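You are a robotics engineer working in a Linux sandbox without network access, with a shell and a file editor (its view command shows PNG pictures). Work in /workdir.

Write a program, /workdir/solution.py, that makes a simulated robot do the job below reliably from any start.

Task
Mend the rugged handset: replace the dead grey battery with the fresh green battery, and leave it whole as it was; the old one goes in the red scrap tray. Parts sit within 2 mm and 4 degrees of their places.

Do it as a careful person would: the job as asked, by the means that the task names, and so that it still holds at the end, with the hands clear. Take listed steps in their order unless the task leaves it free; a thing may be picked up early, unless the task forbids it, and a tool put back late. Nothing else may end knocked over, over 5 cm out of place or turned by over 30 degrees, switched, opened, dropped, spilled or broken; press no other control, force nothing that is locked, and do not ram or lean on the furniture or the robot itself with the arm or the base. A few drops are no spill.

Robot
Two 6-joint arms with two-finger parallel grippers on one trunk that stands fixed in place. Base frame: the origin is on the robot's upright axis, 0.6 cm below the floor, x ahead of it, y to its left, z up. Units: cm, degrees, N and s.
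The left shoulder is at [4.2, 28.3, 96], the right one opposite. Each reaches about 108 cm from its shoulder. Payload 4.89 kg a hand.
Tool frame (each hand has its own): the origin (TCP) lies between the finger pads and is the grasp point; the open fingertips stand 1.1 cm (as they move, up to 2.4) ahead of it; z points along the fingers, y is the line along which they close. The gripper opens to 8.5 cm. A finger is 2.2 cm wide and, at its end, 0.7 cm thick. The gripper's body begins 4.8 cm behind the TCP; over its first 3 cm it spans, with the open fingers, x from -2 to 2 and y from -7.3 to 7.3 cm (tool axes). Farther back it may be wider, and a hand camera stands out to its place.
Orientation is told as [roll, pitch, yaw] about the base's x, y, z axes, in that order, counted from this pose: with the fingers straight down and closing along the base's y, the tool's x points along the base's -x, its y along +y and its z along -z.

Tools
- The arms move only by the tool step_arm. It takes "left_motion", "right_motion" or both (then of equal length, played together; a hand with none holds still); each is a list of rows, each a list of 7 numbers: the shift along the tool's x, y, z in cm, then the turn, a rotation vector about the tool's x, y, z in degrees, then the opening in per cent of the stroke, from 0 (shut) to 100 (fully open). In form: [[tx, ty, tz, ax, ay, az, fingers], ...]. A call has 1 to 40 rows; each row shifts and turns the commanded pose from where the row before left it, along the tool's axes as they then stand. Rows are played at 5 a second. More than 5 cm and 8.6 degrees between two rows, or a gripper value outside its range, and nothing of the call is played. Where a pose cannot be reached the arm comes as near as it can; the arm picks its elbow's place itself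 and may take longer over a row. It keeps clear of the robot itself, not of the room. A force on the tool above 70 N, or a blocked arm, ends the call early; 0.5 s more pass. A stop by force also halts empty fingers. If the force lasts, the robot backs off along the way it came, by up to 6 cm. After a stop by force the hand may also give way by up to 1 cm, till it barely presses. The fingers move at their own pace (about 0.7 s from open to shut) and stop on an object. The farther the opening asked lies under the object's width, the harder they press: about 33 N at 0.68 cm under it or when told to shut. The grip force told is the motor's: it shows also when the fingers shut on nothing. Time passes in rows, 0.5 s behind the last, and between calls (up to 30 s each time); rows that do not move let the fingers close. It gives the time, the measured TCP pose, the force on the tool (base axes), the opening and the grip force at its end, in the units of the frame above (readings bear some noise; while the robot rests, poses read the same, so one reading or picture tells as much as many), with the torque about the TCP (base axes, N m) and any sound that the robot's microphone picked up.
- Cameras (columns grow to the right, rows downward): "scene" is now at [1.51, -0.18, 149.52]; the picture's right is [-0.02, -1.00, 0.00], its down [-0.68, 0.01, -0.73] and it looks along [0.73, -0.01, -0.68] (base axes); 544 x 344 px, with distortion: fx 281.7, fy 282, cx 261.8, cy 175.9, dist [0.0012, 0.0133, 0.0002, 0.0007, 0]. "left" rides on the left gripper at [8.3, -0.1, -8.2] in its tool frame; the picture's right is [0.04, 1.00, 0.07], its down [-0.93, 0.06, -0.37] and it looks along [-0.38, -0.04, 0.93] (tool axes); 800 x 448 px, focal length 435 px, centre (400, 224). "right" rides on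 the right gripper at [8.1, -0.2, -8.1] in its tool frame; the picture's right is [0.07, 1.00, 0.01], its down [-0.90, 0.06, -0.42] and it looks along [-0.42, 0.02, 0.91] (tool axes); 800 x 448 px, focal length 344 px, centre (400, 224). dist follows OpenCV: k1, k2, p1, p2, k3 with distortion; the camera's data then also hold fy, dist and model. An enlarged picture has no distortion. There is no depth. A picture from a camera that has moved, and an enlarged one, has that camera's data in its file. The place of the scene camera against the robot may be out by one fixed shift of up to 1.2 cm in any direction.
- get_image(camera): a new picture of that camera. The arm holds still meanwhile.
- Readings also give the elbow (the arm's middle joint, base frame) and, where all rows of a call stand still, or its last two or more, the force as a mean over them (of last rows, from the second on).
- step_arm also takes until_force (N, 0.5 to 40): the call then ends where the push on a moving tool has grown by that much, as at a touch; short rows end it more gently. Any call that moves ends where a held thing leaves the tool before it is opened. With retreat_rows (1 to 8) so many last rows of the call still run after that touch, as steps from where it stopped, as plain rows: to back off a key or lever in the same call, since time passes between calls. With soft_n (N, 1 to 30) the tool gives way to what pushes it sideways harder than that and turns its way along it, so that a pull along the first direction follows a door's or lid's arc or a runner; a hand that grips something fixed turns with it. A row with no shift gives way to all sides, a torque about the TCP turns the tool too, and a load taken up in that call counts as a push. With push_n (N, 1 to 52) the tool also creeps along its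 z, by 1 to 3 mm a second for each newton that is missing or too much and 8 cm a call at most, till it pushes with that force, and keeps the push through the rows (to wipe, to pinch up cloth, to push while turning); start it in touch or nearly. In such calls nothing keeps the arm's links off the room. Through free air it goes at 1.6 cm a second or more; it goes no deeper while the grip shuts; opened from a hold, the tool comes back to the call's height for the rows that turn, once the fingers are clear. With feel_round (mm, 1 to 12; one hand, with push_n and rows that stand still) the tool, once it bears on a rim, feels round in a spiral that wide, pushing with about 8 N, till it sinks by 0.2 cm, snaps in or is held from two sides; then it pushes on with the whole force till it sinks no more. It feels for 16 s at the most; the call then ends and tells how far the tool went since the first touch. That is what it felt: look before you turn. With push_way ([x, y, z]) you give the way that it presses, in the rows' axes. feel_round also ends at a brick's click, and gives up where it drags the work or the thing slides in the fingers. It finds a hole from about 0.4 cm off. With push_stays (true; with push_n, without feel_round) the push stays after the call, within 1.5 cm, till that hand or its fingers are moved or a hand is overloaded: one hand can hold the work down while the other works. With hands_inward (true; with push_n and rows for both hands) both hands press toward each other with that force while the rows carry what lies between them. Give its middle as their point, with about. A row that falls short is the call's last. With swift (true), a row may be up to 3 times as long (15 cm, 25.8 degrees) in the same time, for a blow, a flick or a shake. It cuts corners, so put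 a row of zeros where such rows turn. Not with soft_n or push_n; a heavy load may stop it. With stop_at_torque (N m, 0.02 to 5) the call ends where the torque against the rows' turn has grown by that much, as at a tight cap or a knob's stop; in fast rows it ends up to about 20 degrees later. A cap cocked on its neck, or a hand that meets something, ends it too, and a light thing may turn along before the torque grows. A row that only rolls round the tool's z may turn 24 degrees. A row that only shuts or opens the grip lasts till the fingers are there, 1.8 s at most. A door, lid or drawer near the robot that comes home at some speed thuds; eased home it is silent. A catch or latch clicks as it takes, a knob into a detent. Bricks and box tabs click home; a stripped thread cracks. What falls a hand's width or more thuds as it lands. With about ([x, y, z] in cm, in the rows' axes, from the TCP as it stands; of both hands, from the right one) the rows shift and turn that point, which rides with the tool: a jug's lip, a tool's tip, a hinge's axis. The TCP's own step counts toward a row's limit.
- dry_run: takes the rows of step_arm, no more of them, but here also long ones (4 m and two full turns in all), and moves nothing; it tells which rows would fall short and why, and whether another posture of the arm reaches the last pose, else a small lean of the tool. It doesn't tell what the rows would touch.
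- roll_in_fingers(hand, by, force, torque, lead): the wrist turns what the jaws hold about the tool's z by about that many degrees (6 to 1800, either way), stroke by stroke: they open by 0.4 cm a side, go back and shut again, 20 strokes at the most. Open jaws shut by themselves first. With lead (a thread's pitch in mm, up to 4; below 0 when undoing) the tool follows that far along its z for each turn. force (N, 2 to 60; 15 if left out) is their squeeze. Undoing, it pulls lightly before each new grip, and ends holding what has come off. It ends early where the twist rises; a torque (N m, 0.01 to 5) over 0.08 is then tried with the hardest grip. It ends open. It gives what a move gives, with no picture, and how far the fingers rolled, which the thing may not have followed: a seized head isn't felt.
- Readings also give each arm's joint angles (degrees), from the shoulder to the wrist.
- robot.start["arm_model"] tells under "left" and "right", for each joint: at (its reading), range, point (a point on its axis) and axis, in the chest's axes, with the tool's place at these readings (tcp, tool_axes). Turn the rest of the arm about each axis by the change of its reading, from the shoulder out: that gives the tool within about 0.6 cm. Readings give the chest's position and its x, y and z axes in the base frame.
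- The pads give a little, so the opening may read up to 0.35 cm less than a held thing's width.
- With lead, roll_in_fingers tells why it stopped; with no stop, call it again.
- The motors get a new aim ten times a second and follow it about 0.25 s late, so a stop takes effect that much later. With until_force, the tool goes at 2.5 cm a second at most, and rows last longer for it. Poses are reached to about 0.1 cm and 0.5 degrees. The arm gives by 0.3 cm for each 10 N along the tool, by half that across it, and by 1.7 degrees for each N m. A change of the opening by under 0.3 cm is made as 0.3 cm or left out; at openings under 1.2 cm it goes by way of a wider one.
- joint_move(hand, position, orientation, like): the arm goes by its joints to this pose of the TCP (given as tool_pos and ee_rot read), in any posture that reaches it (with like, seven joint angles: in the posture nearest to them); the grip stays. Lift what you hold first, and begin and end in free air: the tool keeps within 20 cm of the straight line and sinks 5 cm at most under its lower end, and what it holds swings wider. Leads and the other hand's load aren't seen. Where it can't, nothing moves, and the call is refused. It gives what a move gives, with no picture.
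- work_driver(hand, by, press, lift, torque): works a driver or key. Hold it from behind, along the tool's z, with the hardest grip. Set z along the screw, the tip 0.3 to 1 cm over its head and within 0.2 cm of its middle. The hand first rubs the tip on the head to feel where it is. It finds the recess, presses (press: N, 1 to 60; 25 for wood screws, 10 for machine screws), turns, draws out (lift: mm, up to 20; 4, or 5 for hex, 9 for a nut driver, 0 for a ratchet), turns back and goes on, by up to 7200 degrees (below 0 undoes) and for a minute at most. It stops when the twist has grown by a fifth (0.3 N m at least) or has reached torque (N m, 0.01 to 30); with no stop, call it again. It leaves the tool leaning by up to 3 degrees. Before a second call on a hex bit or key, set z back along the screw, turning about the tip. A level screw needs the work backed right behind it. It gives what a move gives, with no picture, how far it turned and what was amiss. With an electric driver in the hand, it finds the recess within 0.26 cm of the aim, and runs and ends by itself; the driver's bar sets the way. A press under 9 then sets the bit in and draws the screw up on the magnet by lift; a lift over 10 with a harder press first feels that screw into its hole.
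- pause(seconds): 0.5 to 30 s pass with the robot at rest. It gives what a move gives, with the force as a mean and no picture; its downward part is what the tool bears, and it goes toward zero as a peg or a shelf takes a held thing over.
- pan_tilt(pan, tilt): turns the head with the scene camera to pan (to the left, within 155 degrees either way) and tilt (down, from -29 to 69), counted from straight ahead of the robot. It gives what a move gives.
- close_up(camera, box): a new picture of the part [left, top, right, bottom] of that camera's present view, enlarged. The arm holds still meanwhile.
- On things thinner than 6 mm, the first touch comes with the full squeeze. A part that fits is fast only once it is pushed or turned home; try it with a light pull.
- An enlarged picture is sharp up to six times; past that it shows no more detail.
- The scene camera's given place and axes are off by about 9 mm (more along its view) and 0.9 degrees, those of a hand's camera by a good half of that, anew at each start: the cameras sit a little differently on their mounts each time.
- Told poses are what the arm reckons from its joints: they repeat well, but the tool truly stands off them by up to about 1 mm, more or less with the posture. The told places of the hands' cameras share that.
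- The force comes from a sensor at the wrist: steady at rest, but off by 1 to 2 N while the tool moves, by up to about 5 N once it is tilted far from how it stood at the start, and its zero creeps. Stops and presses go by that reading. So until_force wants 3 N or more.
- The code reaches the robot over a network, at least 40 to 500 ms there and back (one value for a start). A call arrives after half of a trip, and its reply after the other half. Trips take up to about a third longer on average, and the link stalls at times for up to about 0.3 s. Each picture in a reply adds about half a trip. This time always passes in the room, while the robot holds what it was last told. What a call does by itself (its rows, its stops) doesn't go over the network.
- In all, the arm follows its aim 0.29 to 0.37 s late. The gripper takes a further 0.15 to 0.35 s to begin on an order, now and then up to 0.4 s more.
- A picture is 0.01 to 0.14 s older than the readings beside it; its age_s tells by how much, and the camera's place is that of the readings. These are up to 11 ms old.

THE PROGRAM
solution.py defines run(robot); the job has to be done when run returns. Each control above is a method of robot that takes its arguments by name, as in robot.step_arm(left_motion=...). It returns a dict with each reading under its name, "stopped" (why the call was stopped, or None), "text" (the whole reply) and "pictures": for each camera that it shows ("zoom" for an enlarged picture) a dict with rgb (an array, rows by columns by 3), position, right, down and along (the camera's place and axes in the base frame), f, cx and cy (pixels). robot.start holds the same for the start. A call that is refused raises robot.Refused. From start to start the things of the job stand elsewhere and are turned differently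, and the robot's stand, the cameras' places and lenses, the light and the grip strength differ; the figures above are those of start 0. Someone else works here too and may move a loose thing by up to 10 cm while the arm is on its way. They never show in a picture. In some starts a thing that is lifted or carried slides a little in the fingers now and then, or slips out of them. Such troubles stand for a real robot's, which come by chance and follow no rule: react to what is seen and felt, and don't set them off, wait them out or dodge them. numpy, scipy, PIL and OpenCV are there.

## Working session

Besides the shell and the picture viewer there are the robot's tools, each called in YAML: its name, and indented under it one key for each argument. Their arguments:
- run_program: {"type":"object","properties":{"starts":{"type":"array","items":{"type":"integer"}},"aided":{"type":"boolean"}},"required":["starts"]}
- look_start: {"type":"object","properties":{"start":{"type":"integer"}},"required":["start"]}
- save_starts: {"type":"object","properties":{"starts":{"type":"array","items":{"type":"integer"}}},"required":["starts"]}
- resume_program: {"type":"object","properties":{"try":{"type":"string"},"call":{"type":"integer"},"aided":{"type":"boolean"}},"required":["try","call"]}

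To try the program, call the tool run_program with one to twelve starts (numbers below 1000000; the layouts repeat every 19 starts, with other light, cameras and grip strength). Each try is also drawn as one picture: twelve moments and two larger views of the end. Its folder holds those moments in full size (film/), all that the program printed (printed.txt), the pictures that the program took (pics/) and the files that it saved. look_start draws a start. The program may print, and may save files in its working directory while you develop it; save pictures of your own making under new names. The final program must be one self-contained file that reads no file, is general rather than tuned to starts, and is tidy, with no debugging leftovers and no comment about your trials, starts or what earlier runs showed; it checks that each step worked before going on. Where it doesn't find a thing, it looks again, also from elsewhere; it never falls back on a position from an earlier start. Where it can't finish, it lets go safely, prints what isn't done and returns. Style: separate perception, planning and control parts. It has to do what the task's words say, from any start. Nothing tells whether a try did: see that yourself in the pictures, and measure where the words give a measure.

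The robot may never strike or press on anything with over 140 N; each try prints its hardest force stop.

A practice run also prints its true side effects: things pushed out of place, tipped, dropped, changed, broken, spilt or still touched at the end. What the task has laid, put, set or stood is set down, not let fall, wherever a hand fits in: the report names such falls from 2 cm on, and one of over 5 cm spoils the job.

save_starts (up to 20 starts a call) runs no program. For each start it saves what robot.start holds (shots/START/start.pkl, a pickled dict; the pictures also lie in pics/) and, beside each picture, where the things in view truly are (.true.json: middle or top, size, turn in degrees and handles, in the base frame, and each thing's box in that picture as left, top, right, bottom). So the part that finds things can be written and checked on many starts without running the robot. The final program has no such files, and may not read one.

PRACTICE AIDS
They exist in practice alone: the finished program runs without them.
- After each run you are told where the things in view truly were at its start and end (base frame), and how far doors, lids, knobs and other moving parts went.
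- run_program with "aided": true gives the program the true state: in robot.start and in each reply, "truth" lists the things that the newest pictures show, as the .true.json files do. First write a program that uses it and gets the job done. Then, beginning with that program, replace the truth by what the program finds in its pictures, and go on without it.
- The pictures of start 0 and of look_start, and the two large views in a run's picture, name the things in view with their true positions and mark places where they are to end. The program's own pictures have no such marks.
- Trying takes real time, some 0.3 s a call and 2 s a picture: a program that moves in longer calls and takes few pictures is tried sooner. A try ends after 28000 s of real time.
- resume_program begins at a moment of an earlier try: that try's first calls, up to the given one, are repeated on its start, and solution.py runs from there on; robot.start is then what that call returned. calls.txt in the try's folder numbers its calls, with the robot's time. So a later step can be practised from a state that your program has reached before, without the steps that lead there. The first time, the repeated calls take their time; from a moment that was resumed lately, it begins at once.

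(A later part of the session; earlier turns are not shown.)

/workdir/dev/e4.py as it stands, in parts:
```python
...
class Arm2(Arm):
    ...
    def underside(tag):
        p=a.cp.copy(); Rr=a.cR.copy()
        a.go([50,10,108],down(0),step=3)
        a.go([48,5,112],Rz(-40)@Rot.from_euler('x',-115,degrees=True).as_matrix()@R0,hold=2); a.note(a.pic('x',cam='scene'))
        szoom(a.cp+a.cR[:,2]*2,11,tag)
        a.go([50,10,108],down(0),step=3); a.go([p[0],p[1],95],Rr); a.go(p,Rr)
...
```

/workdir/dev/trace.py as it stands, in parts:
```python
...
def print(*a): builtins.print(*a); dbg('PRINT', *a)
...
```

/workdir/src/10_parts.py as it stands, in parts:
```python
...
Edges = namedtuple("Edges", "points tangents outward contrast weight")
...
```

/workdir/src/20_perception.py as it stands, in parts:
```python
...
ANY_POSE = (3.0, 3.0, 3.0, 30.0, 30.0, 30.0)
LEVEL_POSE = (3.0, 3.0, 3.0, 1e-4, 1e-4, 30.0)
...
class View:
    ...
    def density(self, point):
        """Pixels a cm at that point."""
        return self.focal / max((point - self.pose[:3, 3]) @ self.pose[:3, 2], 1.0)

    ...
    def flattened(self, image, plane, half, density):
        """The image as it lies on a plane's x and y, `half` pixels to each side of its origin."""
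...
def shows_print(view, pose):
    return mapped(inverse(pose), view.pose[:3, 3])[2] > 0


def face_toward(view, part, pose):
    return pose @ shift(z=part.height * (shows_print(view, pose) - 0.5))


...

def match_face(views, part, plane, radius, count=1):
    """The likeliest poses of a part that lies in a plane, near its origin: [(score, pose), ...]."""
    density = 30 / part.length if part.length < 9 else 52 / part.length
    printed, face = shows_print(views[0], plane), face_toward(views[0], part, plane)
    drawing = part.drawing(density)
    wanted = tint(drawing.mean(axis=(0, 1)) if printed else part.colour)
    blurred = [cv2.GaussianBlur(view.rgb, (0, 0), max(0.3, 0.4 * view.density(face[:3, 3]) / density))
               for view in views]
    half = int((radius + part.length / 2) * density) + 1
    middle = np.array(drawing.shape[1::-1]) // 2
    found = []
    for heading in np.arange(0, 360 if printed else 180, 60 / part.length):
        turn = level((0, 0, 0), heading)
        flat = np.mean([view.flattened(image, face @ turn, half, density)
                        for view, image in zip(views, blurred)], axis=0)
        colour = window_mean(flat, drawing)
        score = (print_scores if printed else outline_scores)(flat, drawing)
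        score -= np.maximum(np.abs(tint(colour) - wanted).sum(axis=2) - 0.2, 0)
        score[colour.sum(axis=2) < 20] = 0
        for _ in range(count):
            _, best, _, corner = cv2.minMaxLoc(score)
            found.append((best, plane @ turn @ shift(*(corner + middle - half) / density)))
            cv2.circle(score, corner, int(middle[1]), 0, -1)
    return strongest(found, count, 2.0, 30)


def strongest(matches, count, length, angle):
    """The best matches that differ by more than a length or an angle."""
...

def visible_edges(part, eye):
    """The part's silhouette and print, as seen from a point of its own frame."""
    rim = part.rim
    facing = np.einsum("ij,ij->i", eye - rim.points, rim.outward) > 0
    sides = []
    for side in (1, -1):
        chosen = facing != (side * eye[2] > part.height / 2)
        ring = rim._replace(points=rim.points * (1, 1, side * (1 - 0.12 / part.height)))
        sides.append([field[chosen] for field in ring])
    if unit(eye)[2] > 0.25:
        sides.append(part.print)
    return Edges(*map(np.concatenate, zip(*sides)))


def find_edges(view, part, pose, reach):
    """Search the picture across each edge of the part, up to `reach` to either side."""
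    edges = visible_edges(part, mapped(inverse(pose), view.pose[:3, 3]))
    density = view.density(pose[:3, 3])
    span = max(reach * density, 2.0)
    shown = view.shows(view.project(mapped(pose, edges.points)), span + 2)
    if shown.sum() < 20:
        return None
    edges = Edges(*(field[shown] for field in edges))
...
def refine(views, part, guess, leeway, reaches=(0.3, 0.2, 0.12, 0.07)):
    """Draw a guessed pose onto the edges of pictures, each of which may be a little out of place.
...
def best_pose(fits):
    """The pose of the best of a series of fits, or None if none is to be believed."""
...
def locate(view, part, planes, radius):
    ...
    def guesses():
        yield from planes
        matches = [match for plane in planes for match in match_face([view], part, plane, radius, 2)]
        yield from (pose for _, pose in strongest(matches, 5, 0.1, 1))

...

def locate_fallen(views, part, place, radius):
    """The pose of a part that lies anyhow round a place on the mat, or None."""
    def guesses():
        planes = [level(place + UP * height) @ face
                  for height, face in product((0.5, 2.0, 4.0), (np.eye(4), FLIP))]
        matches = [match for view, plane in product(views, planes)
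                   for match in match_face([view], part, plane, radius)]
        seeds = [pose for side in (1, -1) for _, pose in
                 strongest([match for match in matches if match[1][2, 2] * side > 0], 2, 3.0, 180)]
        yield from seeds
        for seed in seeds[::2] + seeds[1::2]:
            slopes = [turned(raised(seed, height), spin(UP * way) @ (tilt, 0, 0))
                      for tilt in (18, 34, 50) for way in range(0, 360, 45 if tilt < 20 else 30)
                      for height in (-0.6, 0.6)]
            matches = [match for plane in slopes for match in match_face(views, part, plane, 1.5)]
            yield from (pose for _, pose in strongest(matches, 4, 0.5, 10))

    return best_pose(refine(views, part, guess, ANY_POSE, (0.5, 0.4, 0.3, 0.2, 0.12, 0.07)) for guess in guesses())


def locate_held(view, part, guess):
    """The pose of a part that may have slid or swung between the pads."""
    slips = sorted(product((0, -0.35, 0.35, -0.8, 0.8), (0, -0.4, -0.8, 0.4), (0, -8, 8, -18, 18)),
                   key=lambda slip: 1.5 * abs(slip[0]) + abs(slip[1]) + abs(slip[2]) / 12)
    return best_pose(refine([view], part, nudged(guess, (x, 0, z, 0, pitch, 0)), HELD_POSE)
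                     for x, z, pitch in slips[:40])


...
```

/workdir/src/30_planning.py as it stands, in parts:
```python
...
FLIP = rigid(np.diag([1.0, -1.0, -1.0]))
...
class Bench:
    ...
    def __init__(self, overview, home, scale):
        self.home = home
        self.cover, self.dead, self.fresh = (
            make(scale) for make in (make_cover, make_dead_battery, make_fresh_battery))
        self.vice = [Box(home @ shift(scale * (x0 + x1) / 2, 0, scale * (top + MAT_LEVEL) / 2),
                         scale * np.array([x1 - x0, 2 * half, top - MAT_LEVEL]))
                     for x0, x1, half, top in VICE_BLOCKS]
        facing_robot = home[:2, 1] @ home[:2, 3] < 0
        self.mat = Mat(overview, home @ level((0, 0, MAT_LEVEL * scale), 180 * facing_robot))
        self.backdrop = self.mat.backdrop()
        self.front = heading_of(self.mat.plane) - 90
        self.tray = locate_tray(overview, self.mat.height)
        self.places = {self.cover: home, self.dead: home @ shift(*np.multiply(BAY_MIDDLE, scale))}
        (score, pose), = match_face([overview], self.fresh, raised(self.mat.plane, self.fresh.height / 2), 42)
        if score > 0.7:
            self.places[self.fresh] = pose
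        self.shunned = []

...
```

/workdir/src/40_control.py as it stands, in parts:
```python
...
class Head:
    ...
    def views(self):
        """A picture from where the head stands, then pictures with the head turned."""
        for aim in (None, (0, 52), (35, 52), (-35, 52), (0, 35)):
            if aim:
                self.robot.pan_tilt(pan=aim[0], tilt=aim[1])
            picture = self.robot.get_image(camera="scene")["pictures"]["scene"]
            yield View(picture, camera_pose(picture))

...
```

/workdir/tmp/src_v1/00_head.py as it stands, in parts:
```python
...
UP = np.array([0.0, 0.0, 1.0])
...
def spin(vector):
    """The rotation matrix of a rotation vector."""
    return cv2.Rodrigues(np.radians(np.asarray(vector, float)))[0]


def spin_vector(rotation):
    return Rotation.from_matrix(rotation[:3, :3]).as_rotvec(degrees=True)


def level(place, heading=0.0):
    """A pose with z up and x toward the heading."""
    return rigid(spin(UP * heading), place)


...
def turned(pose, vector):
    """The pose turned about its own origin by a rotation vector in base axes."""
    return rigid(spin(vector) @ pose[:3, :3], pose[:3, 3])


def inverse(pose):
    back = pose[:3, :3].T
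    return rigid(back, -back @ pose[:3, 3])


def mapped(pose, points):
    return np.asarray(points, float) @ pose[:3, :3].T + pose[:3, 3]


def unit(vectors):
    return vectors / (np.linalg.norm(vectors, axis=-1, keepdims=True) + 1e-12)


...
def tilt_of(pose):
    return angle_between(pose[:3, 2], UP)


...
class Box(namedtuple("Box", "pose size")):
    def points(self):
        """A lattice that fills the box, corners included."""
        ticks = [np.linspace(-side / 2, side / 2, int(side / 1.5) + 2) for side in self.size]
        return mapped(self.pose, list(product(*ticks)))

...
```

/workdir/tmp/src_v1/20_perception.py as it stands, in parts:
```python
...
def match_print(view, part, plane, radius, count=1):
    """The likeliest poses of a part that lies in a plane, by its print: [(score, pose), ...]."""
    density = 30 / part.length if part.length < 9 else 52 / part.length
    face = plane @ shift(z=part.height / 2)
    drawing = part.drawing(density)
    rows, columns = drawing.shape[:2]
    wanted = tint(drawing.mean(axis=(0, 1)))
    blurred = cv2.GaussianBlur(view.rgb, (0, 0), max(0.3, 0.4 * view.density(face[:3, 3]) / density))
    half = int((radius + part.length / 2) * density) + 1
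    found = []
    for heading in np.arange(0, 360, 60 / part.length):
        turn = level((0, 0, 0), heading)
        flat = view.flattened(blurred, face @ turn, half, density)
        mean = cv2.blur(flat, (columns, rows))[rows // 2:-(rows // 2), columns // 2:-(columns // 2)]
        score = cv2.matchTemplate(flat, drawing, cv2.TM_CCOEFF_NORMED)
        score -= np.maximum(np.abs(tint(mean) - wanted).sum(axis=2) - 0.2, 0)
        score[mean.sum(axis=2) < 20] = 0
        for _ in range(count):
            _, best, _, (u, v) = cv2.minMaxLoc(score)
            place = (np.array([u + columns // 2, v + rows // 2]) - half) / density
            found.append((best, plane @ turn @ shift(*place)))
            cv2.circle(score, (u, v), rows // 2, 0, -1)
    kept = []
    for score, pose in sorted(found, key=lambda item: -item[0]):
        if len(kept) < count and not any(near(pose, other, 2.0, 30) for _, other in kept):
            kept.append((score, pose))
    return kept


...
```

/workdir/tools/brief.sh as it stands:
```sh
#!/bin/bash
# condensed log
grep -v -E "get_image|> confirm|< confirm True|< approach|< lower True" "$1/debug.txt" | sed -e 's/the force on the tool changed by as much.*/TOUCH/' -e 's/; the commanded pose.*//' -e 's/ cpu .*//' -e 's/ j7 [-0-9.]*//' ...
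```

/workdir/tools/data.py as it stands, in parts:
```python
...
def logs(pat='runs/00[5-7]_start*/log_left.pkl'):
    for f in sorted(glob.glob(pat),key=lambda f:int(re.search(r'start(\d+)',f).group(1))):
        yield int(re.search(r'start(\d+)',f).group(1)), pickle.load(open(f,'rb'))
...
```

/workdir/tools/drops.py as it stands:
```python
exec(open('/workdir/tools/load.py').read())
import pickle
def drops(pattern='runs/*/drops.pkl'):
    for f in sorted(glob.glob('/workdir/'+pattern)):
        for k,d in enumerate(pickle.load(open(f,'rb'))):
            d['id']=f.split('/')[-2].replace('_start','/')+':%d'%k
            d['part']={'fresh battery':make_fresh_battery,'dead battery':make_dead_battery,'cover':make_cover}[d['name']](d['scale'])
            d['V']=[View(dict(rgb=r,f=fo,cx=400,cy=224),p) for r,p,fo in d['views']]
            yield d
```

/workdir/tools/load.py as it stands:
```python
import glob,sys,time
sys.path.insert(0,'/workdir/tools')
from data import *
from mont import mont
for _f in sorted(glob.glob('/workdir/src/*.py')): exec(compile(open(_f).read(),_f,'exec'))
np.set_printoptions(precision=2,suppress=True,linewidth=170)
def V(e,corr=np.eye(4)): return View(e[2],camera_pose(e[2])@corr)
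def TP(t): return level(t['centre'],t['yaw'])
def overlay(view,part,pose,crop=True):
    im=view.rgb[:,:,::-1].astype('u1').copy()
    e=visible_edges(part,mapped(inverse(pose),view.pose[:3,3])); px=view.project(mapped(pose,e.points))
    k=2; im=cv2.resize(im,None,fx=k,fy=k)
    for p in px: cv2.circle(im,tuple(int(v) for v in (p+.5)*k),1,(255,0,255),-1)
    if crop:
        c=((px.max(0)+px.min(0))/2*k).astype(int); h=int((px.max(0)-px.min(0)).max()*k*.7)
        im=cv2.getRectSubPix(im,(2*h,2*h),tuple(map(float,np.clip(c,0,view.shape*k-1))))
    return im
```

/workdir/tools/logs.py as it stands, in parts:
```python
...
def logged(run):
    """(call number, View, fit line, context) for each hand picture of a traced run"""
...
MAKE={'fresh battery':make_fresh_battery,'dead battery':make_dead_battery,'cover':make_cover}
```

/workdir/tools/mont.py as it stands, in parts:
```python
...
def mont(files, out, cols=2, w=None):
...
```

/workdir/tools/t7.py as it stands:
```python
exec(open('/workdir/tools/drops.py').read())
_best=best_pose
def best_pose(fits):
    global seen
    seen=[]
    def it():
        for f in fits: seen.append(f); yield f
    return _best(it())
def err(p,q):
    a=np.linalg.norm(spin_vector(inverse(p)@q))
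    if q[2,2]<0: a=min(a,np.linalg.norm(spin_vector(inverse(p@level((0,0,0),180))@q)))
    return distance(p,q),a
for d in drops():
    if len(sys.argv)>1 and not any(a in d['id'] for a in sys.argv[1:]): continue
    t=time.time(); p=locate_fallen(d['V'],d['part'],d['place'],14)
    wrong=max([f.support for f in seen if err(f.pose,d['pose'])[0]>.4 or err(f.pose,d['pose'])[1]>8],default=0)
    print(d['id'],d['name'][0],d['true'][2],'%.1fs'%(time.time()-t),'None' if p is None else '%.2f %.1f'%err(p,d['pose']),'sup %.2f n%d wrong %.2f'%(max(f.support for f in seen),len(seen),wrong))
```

```bash
cd /workdir && python3 tools/t7.py /20 /24 > tmp/a.txt & cd /workdir; python3 tools/t7.py /26 /32 > tmp/b.txt; wait; paste tmp/a.txt tmp/b.txt
```

```text
016/20:0 d 42 10.6s None sup 0.42 n20 wrong 0.42	016/26:0 d 161 2.5s 0.05 1.0 sup 0.99 n3 wrong 0.21
016/20:1 d 0 2.5s 0.05 0.2 sup 0.83 n1 wrong 0.00	016/26:1 f 0 10.3s 0.04 0.5 sup 0.77 n20 wrong 0.31
016/20:2 d 17 5.2s 0.08 0.1 sup 0.96 n5 wrong 0.44	016/26:2 f 0 10.6s 0.07 5.6 sup 0.77 n20 wrong 0.24
016/20:3 d 13 2.5s 0.11 1.1 sup 0.82 n1 wrong 0.00	016/26:3 f 17 2.4s 0.08 2.0 sup 0.91 n1 wrong 0.00
016/20:4 d 29 5.3s 0.01 0.4 sup 0.84 n5 wrong 0.40	016/26:4 f 39 2.3s 0.02 1.3 sup 0.87 n1 wrong 0.00
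016/20:5 d 5 2.5s 0.03 0.7 sup 0.86 n1 wrong 0.00	016/26:5 f 36 5.1s 0.03 1.1 sup 0.85 n5 wrong 0.44
016/20:6 f 17 10.4s None sup 0.57 n20 wrong 0.57	016/26:6 f 34 2.4s 0.02 0.5 sup 0.85 n1 wrong 0.00
016/20:7 f 157 2.6s 0.09 0.9 sup 0.95 n3 wrong 0.00	016/32:0 d 0 10.4s 0.08 1.0 sup 0.73 n20 wrong 0.15
016/20:8 f 0 2.5s 0.07 2.0 sup 0.86 n1 wrong 0.00	016/32:1 d 32 2.6s 0.01 0.7 sup 0.88 n1 wrong 0.00
016/20:9 f 180 10.4s 0.22 14.5 sup 0.63 n20 wrong 0.63	016/32:2 d 39 5.2s 0.03 0.4 sup 0.87 n5 wrong 0.25
016/20:10 f 180 8.9s None sup 0.60 n20 wrong 0.60	016/32:3 d 44 9.7s None sup 0.39 n20 wrong 0.39
016/20:11 f 166 2.2s 0.07 1.1 sup 0.88 n3 wrong 0.22	016/32:4 d 22 2.0s 0.04 2.5 sup 0.81 n1 wrong 0.00
016/24:0 d 26 2.1s 0.01 0.2 sup 0.87 n1 wrong 0.00	016/32:5 d 18 2.0s 0.02 1.3 sup 0.85 n1 wrong 0.00
016/24:1 d 34 10.5s None sup 0.42 n20 wrong 0.42	016/32:6 f 22 9.7s 0.05 0.6 sup 0.70 n20 wrong 0.28
016/24:2 d 33 5.2s 0.02 0.3 sup 0.86 n5 wrong 0.32	016/32:7 f 25 2.2s 0.04 0.3 sup 0.85 n1 wrong 0.00
016/24:3 d 28 5.3s 0.04 0.3 sup 0.90 n5 wrong 0.48	016/32:8 f 180 9.1s 0.36 14.0 sup 0.77 n15 wrong 0.77
016/24:4 d 180 10.4s 0.04 1.6 sup 0.75 n20 wrong 0.60	016/32:9 f 148 6.3s 0.04 0.8 sup 0.87 n9 wrong 0.34
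016/24:5 d 19 2.4s 0.02 0.4 sup 0.84 n1 wrong 0.00	016/32:10 f 0 10.3s 0.07 0.3 sup 0.79 n20 wrong 0.30
016/24:6 f 21 7.8s 0.03 1.6 sup 0.76 n15 wrong 0.35	016/32:11 f 21 2.4s 0.09 0.8 sup 0.85 n1 wrong 0.00
016/24:7 f 33 5.2s 0.06 1.1 sup 0.82 n5 wrong 0.42	
016/24:8 f 20 10.1s 0.04 0.5 sup 0.80 n20 wrong 0.49	
016/24:9 f 49 10.4s None sup 0.44 n20 wrong 0.44	
016/24:10 f 19 2.3s 0.02 3.5 sup 0.80 n1 wrong 0.00	
016/24:11 f 25 10.7s 0.02 0.5 sup 0.78 n20 wrong 0.38	
```

```bash
cd /workdir && for s in 20 24 32; do tools/brief.sh runs/016_start$s | grep -E "fit|TRUE .* battery |choose|PRINT|> take" | awk '/PRINT [df] 1[0-9][0-9]/{p=12} p>0{print;p--}' | cut -c1-120; echo; done
```

```text
PRINT f 157
  < choose_grasp Grasp(<[-0.4   0.    2.22] h90.0 t52.0> w5.87 1)
  fit <[50.96  0.39 75.23] h-76.8 t155.0> support 0.98 of 1
  < choose_grasp Grasp(<[-0.4   0.    2.22] h90.0 t52.0> w5.87 1)
  fit <[51.01  0.38 75.17] h-76.7 t150.2> support 0.78 of 3
> take fresh battery Grasp(<[-0.4   0.    2.22] h90.0 t52.0> w5.87 1)
          TRUE fresh green battery [50.9, 13.1, 79.7] -79.0 173
          TRUE fresh green battery [46.5, 13.2, 74.5] -89.0 0
PRINT f 0
  < choose_grasp Grasp(<[0.   0.   1.89] h0.0 t180.0> w3.92 3)
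  fit <[46.52 13.21 74.31] h-88.3 t0.6> support 0.93 of 1
  < choose_grasp Grasp(<[0.   0.   1.89] h0.0 t180.0> w3.92 3)
PRINT f 180
  < choose_grasp Grasp(<[-1.3  -0.    1.41] h180.0 t52.0> w3.92 1)
  fit <[63.4  15.94 74.34] h-167.8 t174.2> support 0.97 of 1
  < choose_grasp Grasp(<[-0.4  -0.    2.56] h180.0 t52.0> w3.92 1)
  fit <[63.39 15.94 74.34] h-167.8 t174.2> support 0.99 of 1
  < choose_grasp Grasp(<[-0.4  -0.    2.56] h180.0 t52.0> w3.92 1)
          TRUE fresh green battery [63.2, 16.0, 74.5] -168.0 180
          TRUE dead grey battery [59.5, 12.6, 76.2] -75.0 55
  fit <[63.24 15.91 74.42] h-167.7 t179.3> support 0.91 of 1
> take fresh battery Grasp(<[-0.4  -0.    2.56] h180.0 t52.0> w3.92 1)
          TRUE fresh green battery [63.5, 16.1, 74.5] -166.0 180
          TRUE dead grey battery [59.7, 12.8, 75.9] -77.0 55
PRINT f 180
  < choose_grasp Grasp(<[-1.3  -0.    1.41] h180.0 t52.0> w3.92 1)
  fit <[64.04 16.12 74.41] h-167.2 t174.7> support 0.92 of 1
  < choose_grasp Grasp(<[-0.4  -0.    2.56] h180.0 t52.0> w3.92 1)
  fit <[64.05 16.15 74.37] h-166.9 t174.4> support 0.97 of 1
  < choose_grasp Grasp(<[-0.4  -0.    2.56] h180.0 t52.0> w3.92 1)
  fit <[63.9  16.11 74.69] h-167.2 t173.5> support 0.96 of 1
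> take fresh battery Grasp(<[-0.4  -0.    2.56] h180.0 t52.0> w3.92 1)
          TRUE fresh green battery [63.9, 16.2, 74.5] -167.0 180
          TRUE dead grey battery [59.9, 12.9, 75.7] -77.0 44
          TRUE fresh green battery [64.1, 16.2, 74.5] -168.0 180
          TRUE dead grey battery [59.9, 13.1, 75.6] -77.0 39
PRINT f 166
PRINT calls 269 time 538.5

PRINT d 180
  < choose_grasp Grasp(<[ 0.  -0.   1.8] h0.0 t0.0> w4.26 0)
  fit <[54.26 -8.36 74.69] h-97.1 t174.5> support 0.94 of 1
  < choose_grasp Grasp(<[ 0.  -0.   1.8] h0.0 t0.0> w4.26 0)
  fit <[54.27 -8.36 74.76] h-97.2 t174.7> support 0.80 of 3
> take dead battery Grasp(<[ 0.  -0.   1.8] h0.0 t0.0> w4.26 0)
          TRUE dead grey battery [60.1, -2.0, 80.7] 150.0 175
          TRUE yellow battery cover [52.6, 5.4, 74.9] -105.0 0
          TRUE dead grey battery [54.1, -4.2, 75.4] 37.0 19
PRINT d 19
  < choose_grasp Grasp(<[0.  0.  1.8] h0.0 t180.0> w4.26 3)
  fit <[63.43 18.71 74.78] h124.5 t0.4> support 0.88 of 1

PRINT f 180
  < choose_grasp Grasp(<[-1.3  -0.    1.39] h0.0 t52.0> w3.95 1)
  fit <[66.38 -8.45 74.27] h-66.6 t179.3> support 0.97 of 1
  < choose_grasp Grasp(<[-1.3  -0.    1.39] h0.0 t52.0> w3.95 1)
  fit <[66.43 -8.5  74.16] h-66.5 t179.7> support 0.95 of 1
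> take fresh battery Grasp(<[-1.3  -0.    1.39] h0.0 t52.0> w3.95 1)
          TRUE fresh green battery [61.1, -11.6, 79.9] -180.0 180
          TRUE fresh green battery [61.3, -11.2, 75.9] -175.0 148
PRINT f 148
  < choose_grasp Grasp(<[-0.39  0.    2.56] h180.0 t52.0> w3.95 1)
  fit <[ 61.42 -11.31  75.98] h-175.0 t147.7> support 0.95 of 1
  < choose_grasp Grasp(<[-0.39  0.    2.56] h180.0 t52.0> w3.95 1)
  fit <[ 61.44 -11.26  75.91] h-174.9 t147.2> support 0.93 of 1
> take fresh battery Grasp(<[-0.39  0.    2.56] h180.0 t52.0> w3.95 1)
          TRUE fresh green battery [61.4, -2.9, 79.6] -33.0 178
          TRUE fresh green battery [68.0, -3.1, 74.2] -156.0 0
PRINT f 0
  < choose_grasp Grasp(<[0.   0.   1.88] h0.0 t180.0> w3.95 3)
  fit <[68.06 -3.16 74.07] h-155.9 t0.7> support 0.93 of 1
  < choose_grasp Grasp(<[0.   0.   1.88] h0.0 t180.0> w3.95 3)
```

```bash
cd /workdir && cat > tools/t10.py <<'E'
exec(open('/workdir/tools/logs.py').read())
ims=[]
for run in sorted(glob.glob('runs/016*')):
    for n,v,fit,ctx,part,s in logged(run):
        if fit and fit[1]>170:
            P=MAKE[part](s); g=fit[0]@FLIP
            f=refine([v],P,g,ANY_POSE); l=refine([v],P,g,LEVEL_POSE)
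            print(run,n,f.pose[:3,3],'%.1f %.2f'%(tilt_of(f.pose),f.support),spin_vector(inverse(g)@f.pose),l.pose[:3,3],'%.2f'%l.support, mapped(inverse(g),v.pose[:3,3]))
            v.rgb=np.clip(v.rgb*1.6,0,255); ims.append(overlay(v,P,f.pose))
mont(ims[:9],'tmp/m.png',3,500)
E
python3 tools/t10.py
```

```text
runs/016_start20 235 [63.4  15.94 74.34] 174.2 0.97 [0.82 5.77 0.  ] [63.43 15.95 74.41] 0.80 [  7.7    0.48 -18.97]
runs/016_start20 237 [63.4  15.94 74.33] 174.3 0.99 [ 0.6   5.68 -0.06] [63.43 15.95 74.38] 0.77 [  7.37   0.58 -18.89]
runs/016_start20 239 [63.24 15.91 74.42] 179.5 0.90 [ 0.23  0.45 -0.03] [63.24 15.91 74.41] 0.91 [  2.11   0.46 -14.84]
runs/016_start20 251 [64.06 16.13 74.4 ] 174.8 0.97 [-3.02  4.19 -0.04] [64.1  16.13 74.41] 0.80 [  8.08   0.03 -19.05]
runs/016_start20 253 [64.05 16.15 74.36] 174.5 0.97 [-3.78  3.98  0.12] [64.08 16.14 74.38] 0.78 [  7.84  -0.77 -19.06]
runs/016_start20 255 [63.9  16.11 74.69] 173.3 0.95 [-6.62 -0.81 -0.  ] [63.89 16.08 74.43] 0.90 [  2.6   -0.59 -14.54]
runs/016_start24 135 [54.25 -8.37 74.7 ] 174.5 0.94 [ 0.29  5.46 -0.06] [54.26 -8.34 74.8 ] 0.78 [  7.91   0.84 -19.13]
runs/016_start24 137 [54.27 -8.36 74.77] 174.8 0.80 [ 0.43  5.23 -0.05] [54.27 -8.33 74.87] 0.75 [  7.41   1.07 -14.  ]
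runs/016_start32 207 [66.38 -8.45 74.28] 179.3 0.97 [ 0.03 -0.71  0.04] [66.38 -8.47 74.23] 0.97 [ -8.94  -0.82 -16.55]
runs/016_start32 209 [66.43 -8.49 74.16] 179.7 0.96 [-0.09 -0.23  0.02] [66.43 -8.49 74.16] 0.96 [ -3.26  -0.84 -13.79]
```

View /workdir/tmp/m.png

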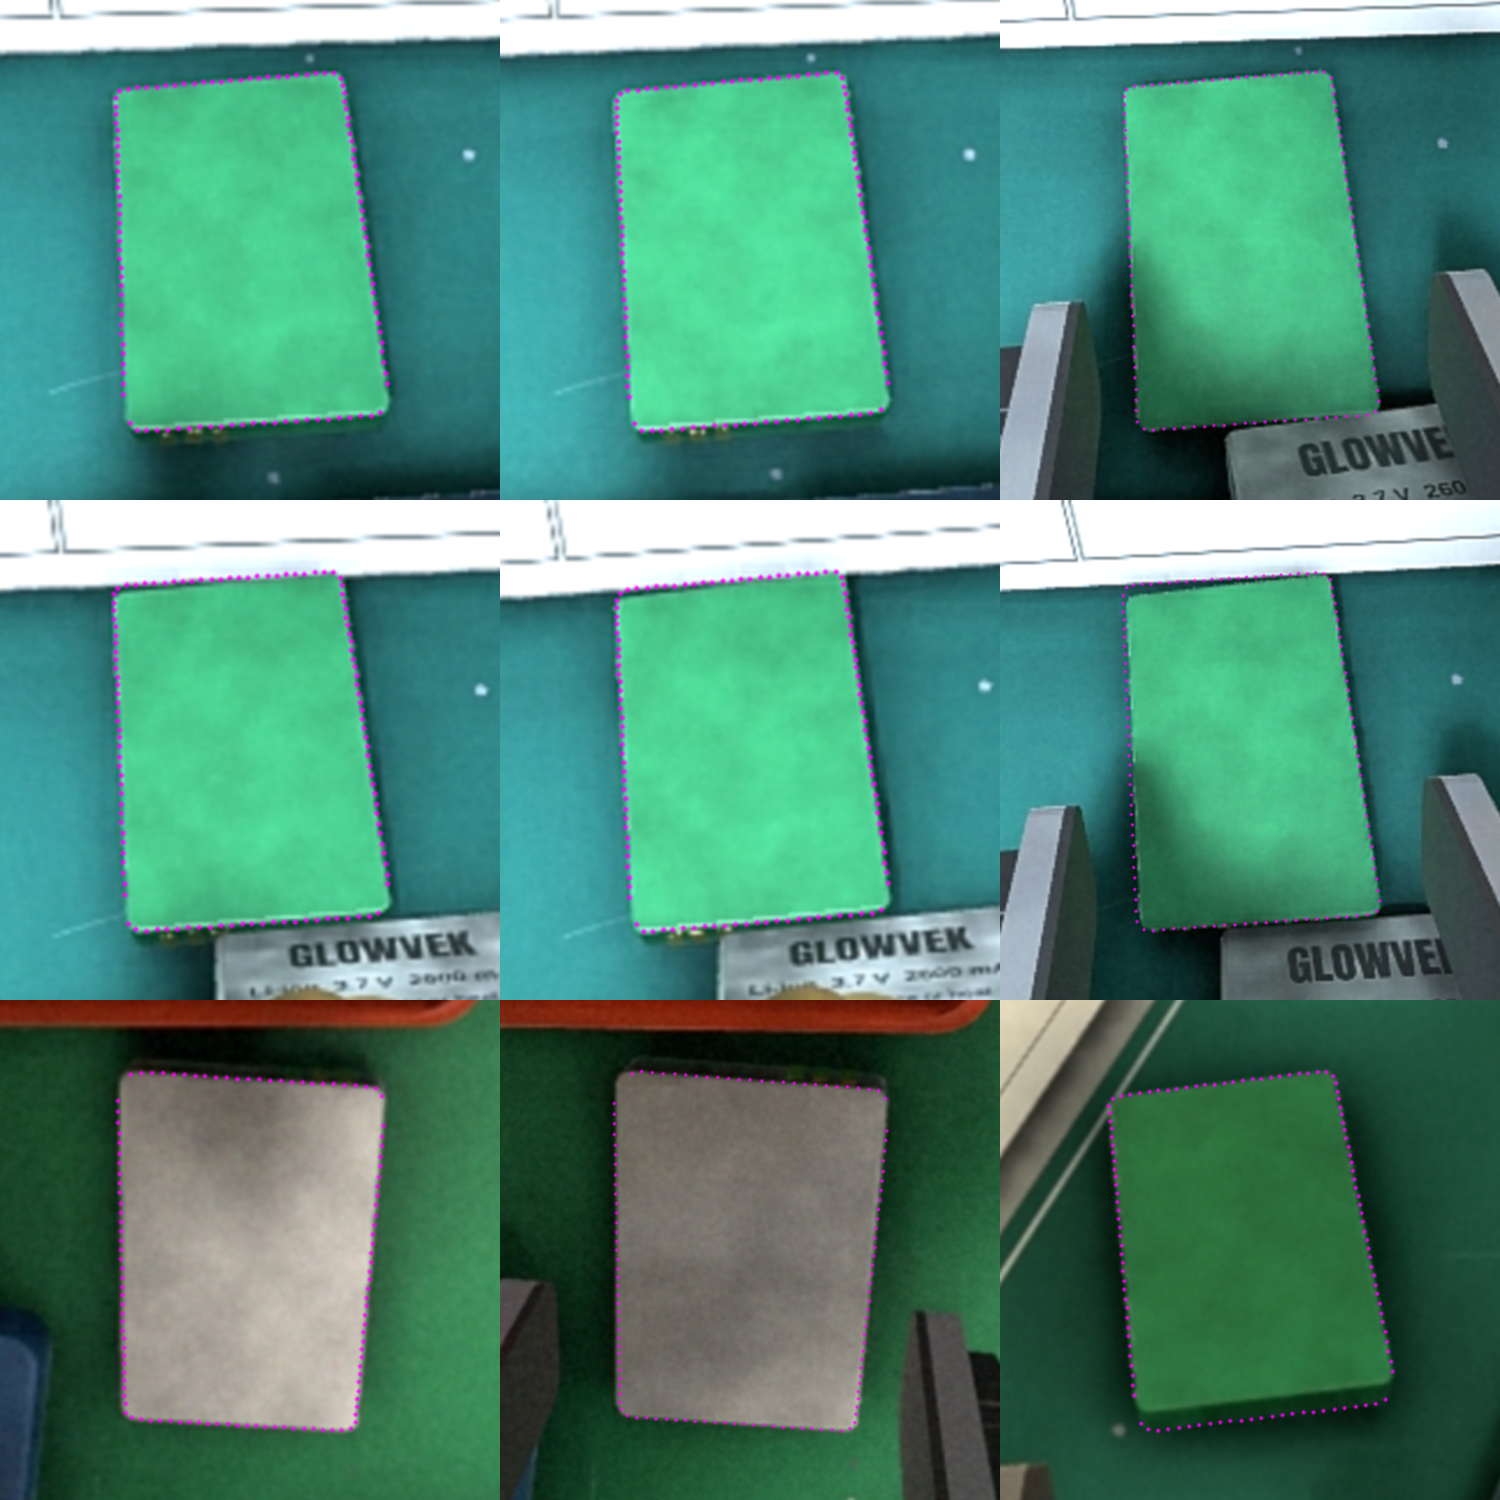

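```bash
cd /workdir && python3 - <<'E'
p='src/20_perception.py'
s=open(p).read()
a=s.index('def visible_edges'); b=s.index('def find_edges')
s=s[:a]+'''def visible_edges(part, eye):
    """The edges to look for from a point of the part's own frame: its silhouette and print or,
    from below, the border of its underside."""
    rim = part.rim
    facing = np.einsum("ij,ij->i", eye - rim.points, rim.outward) > 0
    upper = ~facing & (eye[2] > 0)
    heights = np.where(upper, 1, -1) * (part.height / 2 - 0.06)
    edges = [rim._replace(points=np.c_[rim.points[:, :2], heights])]
    if unit(eye)[2] > 0.25:
        edges.append(part.print)
    return Edges(*map(np.concatenate, zip(*edges)))


'''+s[b:]
a=s.index('def locate_fallen'); b=s.index('def locate_held')
s=s[:a]+'''def locate_fallen(views, part, place, radius):
    """The pose of a part that lies anyhow round a place on the mat, or None."""
    slopes = [spin(UP * way) @ (tilt, 0, 0) for tilt, way in product((18, 34, 50), range(0, 360, 30))]

    def best_in(view, planes, span, count):
        matches = [match for plane in planes for match in match_face(view, part, plane, span)]
        return strongest(matches, count, 0.5, 10)

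    def guesses():
        seeds = []
        for view, face in product(views, (np.eye(4), FLIP)):
            planes = [level(place + UP * height) @ face for height in (0.5, 2.0, 4.0)]
            seeds += [(score, view, pose) for score, pose in best_in(view, planes, radius, 1)]
        for _, view, seed in sorted(seeds, key=lambda item: -item[0]):
            yield seed
            for _, pose in best_in(view, [turned(seed, slope) for slope in slopes], 1.5, 3):
                yield pose
                yield refine([view], part, pose, ANY_POSE).pose

    reaches = (0.6, 0.45, 0.3, 0.2, 0.12, 0.07)
    return best_pose(refine(views, part, guess, ANY_POSE, reaches) for guess in guesses())


'''+s[b:]
s=s.replace('def match_face(views, part','def match_face(view, part').replace('shows_print(views[0], plane), face_toward(views[0], part, plane)','shows_print(view, plane), face_toward(view, part, plane)')
s=s.replace('''    blurred = [cv2.GaussianBlur(view.rgb, (0, 0), max(0.3, 0.4 * view.density(face[:3, 3]) / density))
               for view in views]
''','''    blurred = cv2.GaussianBlur(view.rgb, (0, 0), max(0.3, 0.4 * view.density(face[:3, 3]) / density))
''').replace('''        flat = np.mean([view.flattened(image, face @ turn, half, density)
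                        for view, image in zip(views, blurred)], axis=0)
''','''        flat = view.flattened(blurred, face @ turn, half, density)
''').replace('match_face([view], part','match_face(view, part')
open(p,'w').write(s)
E
sed -i 's/match_face(\[overview\],/match_face(overview,/' src/30_planning.py
python3 tools/t7.py /20 /24 > tmp/a.txt & cd /workdir; python3 tools/t7.py /26 /32 > tmp/b.txt; wait; paste tmp/a.txt tmp/b.txt; python3 tools/t10.py
```

```text
016/20:0 d 42 3.9s 0.01 0.6 sup 0.96 n3 wrong 0.34	016/26:0 d 161 2.4s 0.06 1.2 sup 1.00 n1 wrong 0.00
016/20:1 d 0 2.7s 0.05 0.2 sup 0.83 n1 wrong 0.00	016/26:1 f 0 9.3s 0.04 0.5 sup 0.77 n42 wrong 0.59
016/20:2 d 17 4.1s 0.08 0.1 sup 0.96 n5 wrong 0.44	016/26:2 f 0 8.9s 0.07 5.6 sup 0.77 n42 wrong 0.66
016/20:3 d 13 2.6s 0.11 1.1 sup 0.82 n1 wrong 0.00	016/26:3 f 17 2.2s 0.08 2.0 sup 0.91 n1 wrong 0.00
016/20:4 d 29 3.8s 0.01 0.4 sup 0.84 n2 wrong 0.38	016/26:4 f 39 2.1s 0.02 1.3 sup 0.87 n1 wrong 0.00
016/20:5 d 5 2.5s 0.03 0.7 sup 0.86 n1 wrong 0.00	016/26:5 f 36 3.3s 0.03 1.1 sup 0.85 n3 wrong 0.45
016/20:6 f 17 9.0s 0.95 1.9 sup 0.70 n42 wrong 0.70	016/26:6 f 34 2.2s 0.02 0.5 sup 0.85 n1 wrong 0.00
016/20:7 f 157 9.2s 0.39 13.4 sup 0.76 n42 wrong 0.76	016/32:0 d 0 8.8s 0.08 1.0 sup 0.73 n42 wrong 0.39
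016/20:8 f 0 2.5s 0.07 2.0 sup 0.86 n1 wrong 0.00	016/32:1 d 32 2.1s 0.01 0.7 sup 0.88 n1 wrong 0.00
016/20:9 f 180 2.9s 0.05 0.6 sup 0.98 n2 wrong 0.00	016/32:2 d 39 3.3s 0.03 0.4 sup 0.87 n2 wrong 0.00
016/20:10 f 180 2.6s 0.09 1.4 sup 0.90 n1 wrong 0.00	016/32:3 d 44 3.4s 0.03 0.2 sup 0.89 n3 wrong 0.33
016/20:11 f 166 2.6s 0.06 1.2 sup 0.96 n1 wrong 0.00	016/32:4 d 22 2.2s 0.04 2.5 sup 0.81 n1 wrong 0.00
016/24:0 d 26 2.5s 0.01 0.2 sup 0.87 n1 wrong 0.00	016/32:5 d 18 2.2s 0.02 1.2 sup 0.85 n1 wrong 0.00
016/24:1 d 34 3.8s 0.04 0.3 sup 0.87 n5 wrong 0.42	016/32:6 f 22 8.5s 0.05 0.6 sup 0.70 n42 wrong 0.31
016/24:2 d 33 3.6s 0.02 0.3 sup 0.86 n2 wrong 0.40	016/32:7 f 25 2.1s 0.04 0.3 sup 0.85 n1 wrong 0.00
016/24:3 d 28 3.7s 0.04 0.4 sup 0.89 n2 wrong 0.52	016/32:8 f 180 2.1s 0.10 2.5 sup 0.97 n1 wrong 0.00
016/24:4 d 180 2.5s 0.05 2.0 sup 1.00 n1 wrong 0.00	016/32:9 f 148 7.1s 0.12 1.7 sup 0.91 n24 wrong 0.55
016/24:5 d 19 2.5s 0.02 0.4 sup 0.84 n1 wrong 0.00	016/32:10 f 0 9.5s 0.07 0.3 sup 0.79 n42 wrong 0.38
016/24:6 f 21 9.7s 0.03 1.6 sup 0.76 n42 wrong 0.57	016/32:11 f 21 2.3s 0.09 0.8 sup 0.85 n1 wrong 0.00
016/24:7 f 33 3.8s 0.04 0.7 sup 0.89 n2 wrong 0.42	
016/24:8 f 20 9.5s 0.04 0.5 sup 0.80 n42 wrong 0.43	
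016/24:9 f 49 3.5s 0.03 0.9 sup 0.93 n5 wrong 0.35	
016/24:10 f 19 2.1s 0.02 3.5 sup 0.80 n1 wrong 0.00	
016/24:11 f 25 9.0s 0.02 0.5 sup 0.78 n42 wrong 0.46	
runs/016_start20 235 [63.23 15.9  74.39] 179.5 1.00 [ 0.35  0.31 -0.24] [63.24 15.91 74.37] 1.00 [  7.7    0.48 -18.97]
runs/016_start20 237 [63.24 15.91 74.39] 179.6 1.00 [ 0.3   0.32 -0.24] [63.25 15.91 74.37] 1.00 [  7.37   0.58 -18.89]
runs/016_start20 239 [63.24 15.91 74.42] 179.5 0.90 [ 0.23  0.45 -0.03] [63.24 15.91 74.41] 0.91 [  2.11   0.46 -14.84]
runs/016_start20 251 [63.89 16.09 74.47] 175.9 0.98 [-3.96 -0.91 -0.25] [63.88 16.08 74.43] 0.89 [  8.08   0.03 -19.05]
runs/016_start20 253 [63.9  16.11 74.41] 175.6 0.97 [-4.24 -1.23  0.12] [63.87 16.09 74.42] 0.90 [  7.84  -0.77 -19.06]
runs/016_start20 255 [63.9  16.1  74.65] 168.9 0.92 [-11.03  -1.31  -0.14] [63.89 16.08 74.43] 0.90 [  2.6   -0.59 -14.54]
runs/016_start24 135 [54.23 -8.56 74.78] 179.6 1.00 [-0.09  0.38 -0.21] [54.23 -8.55 74.75] 1.00 [  7.91   0.84 -19.13]
runs/016_start24 137 [54.24 -8.6  74.86] 179.3 1.00 [ 0.07  0.69 -0.22] [54.25 -8.58 74.81] 1.00 [  7.41   1.07 -14.  ]
runs/016_start32 207 [66.38 -8.45 74.28] 179.3 0.98 [ 0.01 -0.73  0.02] [66.39 -8.49 74.2 ] 0.97 [ -8.94  -0.82 -16.55]
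runs/016_start32 209 [66.43 -8.49 74.17] 179.9 0.97 [ 0.05 -0.07 -0.  ] [66.43 -8.49 74.17] 0.97 [ -3.26  -0.84 -13.79]
```

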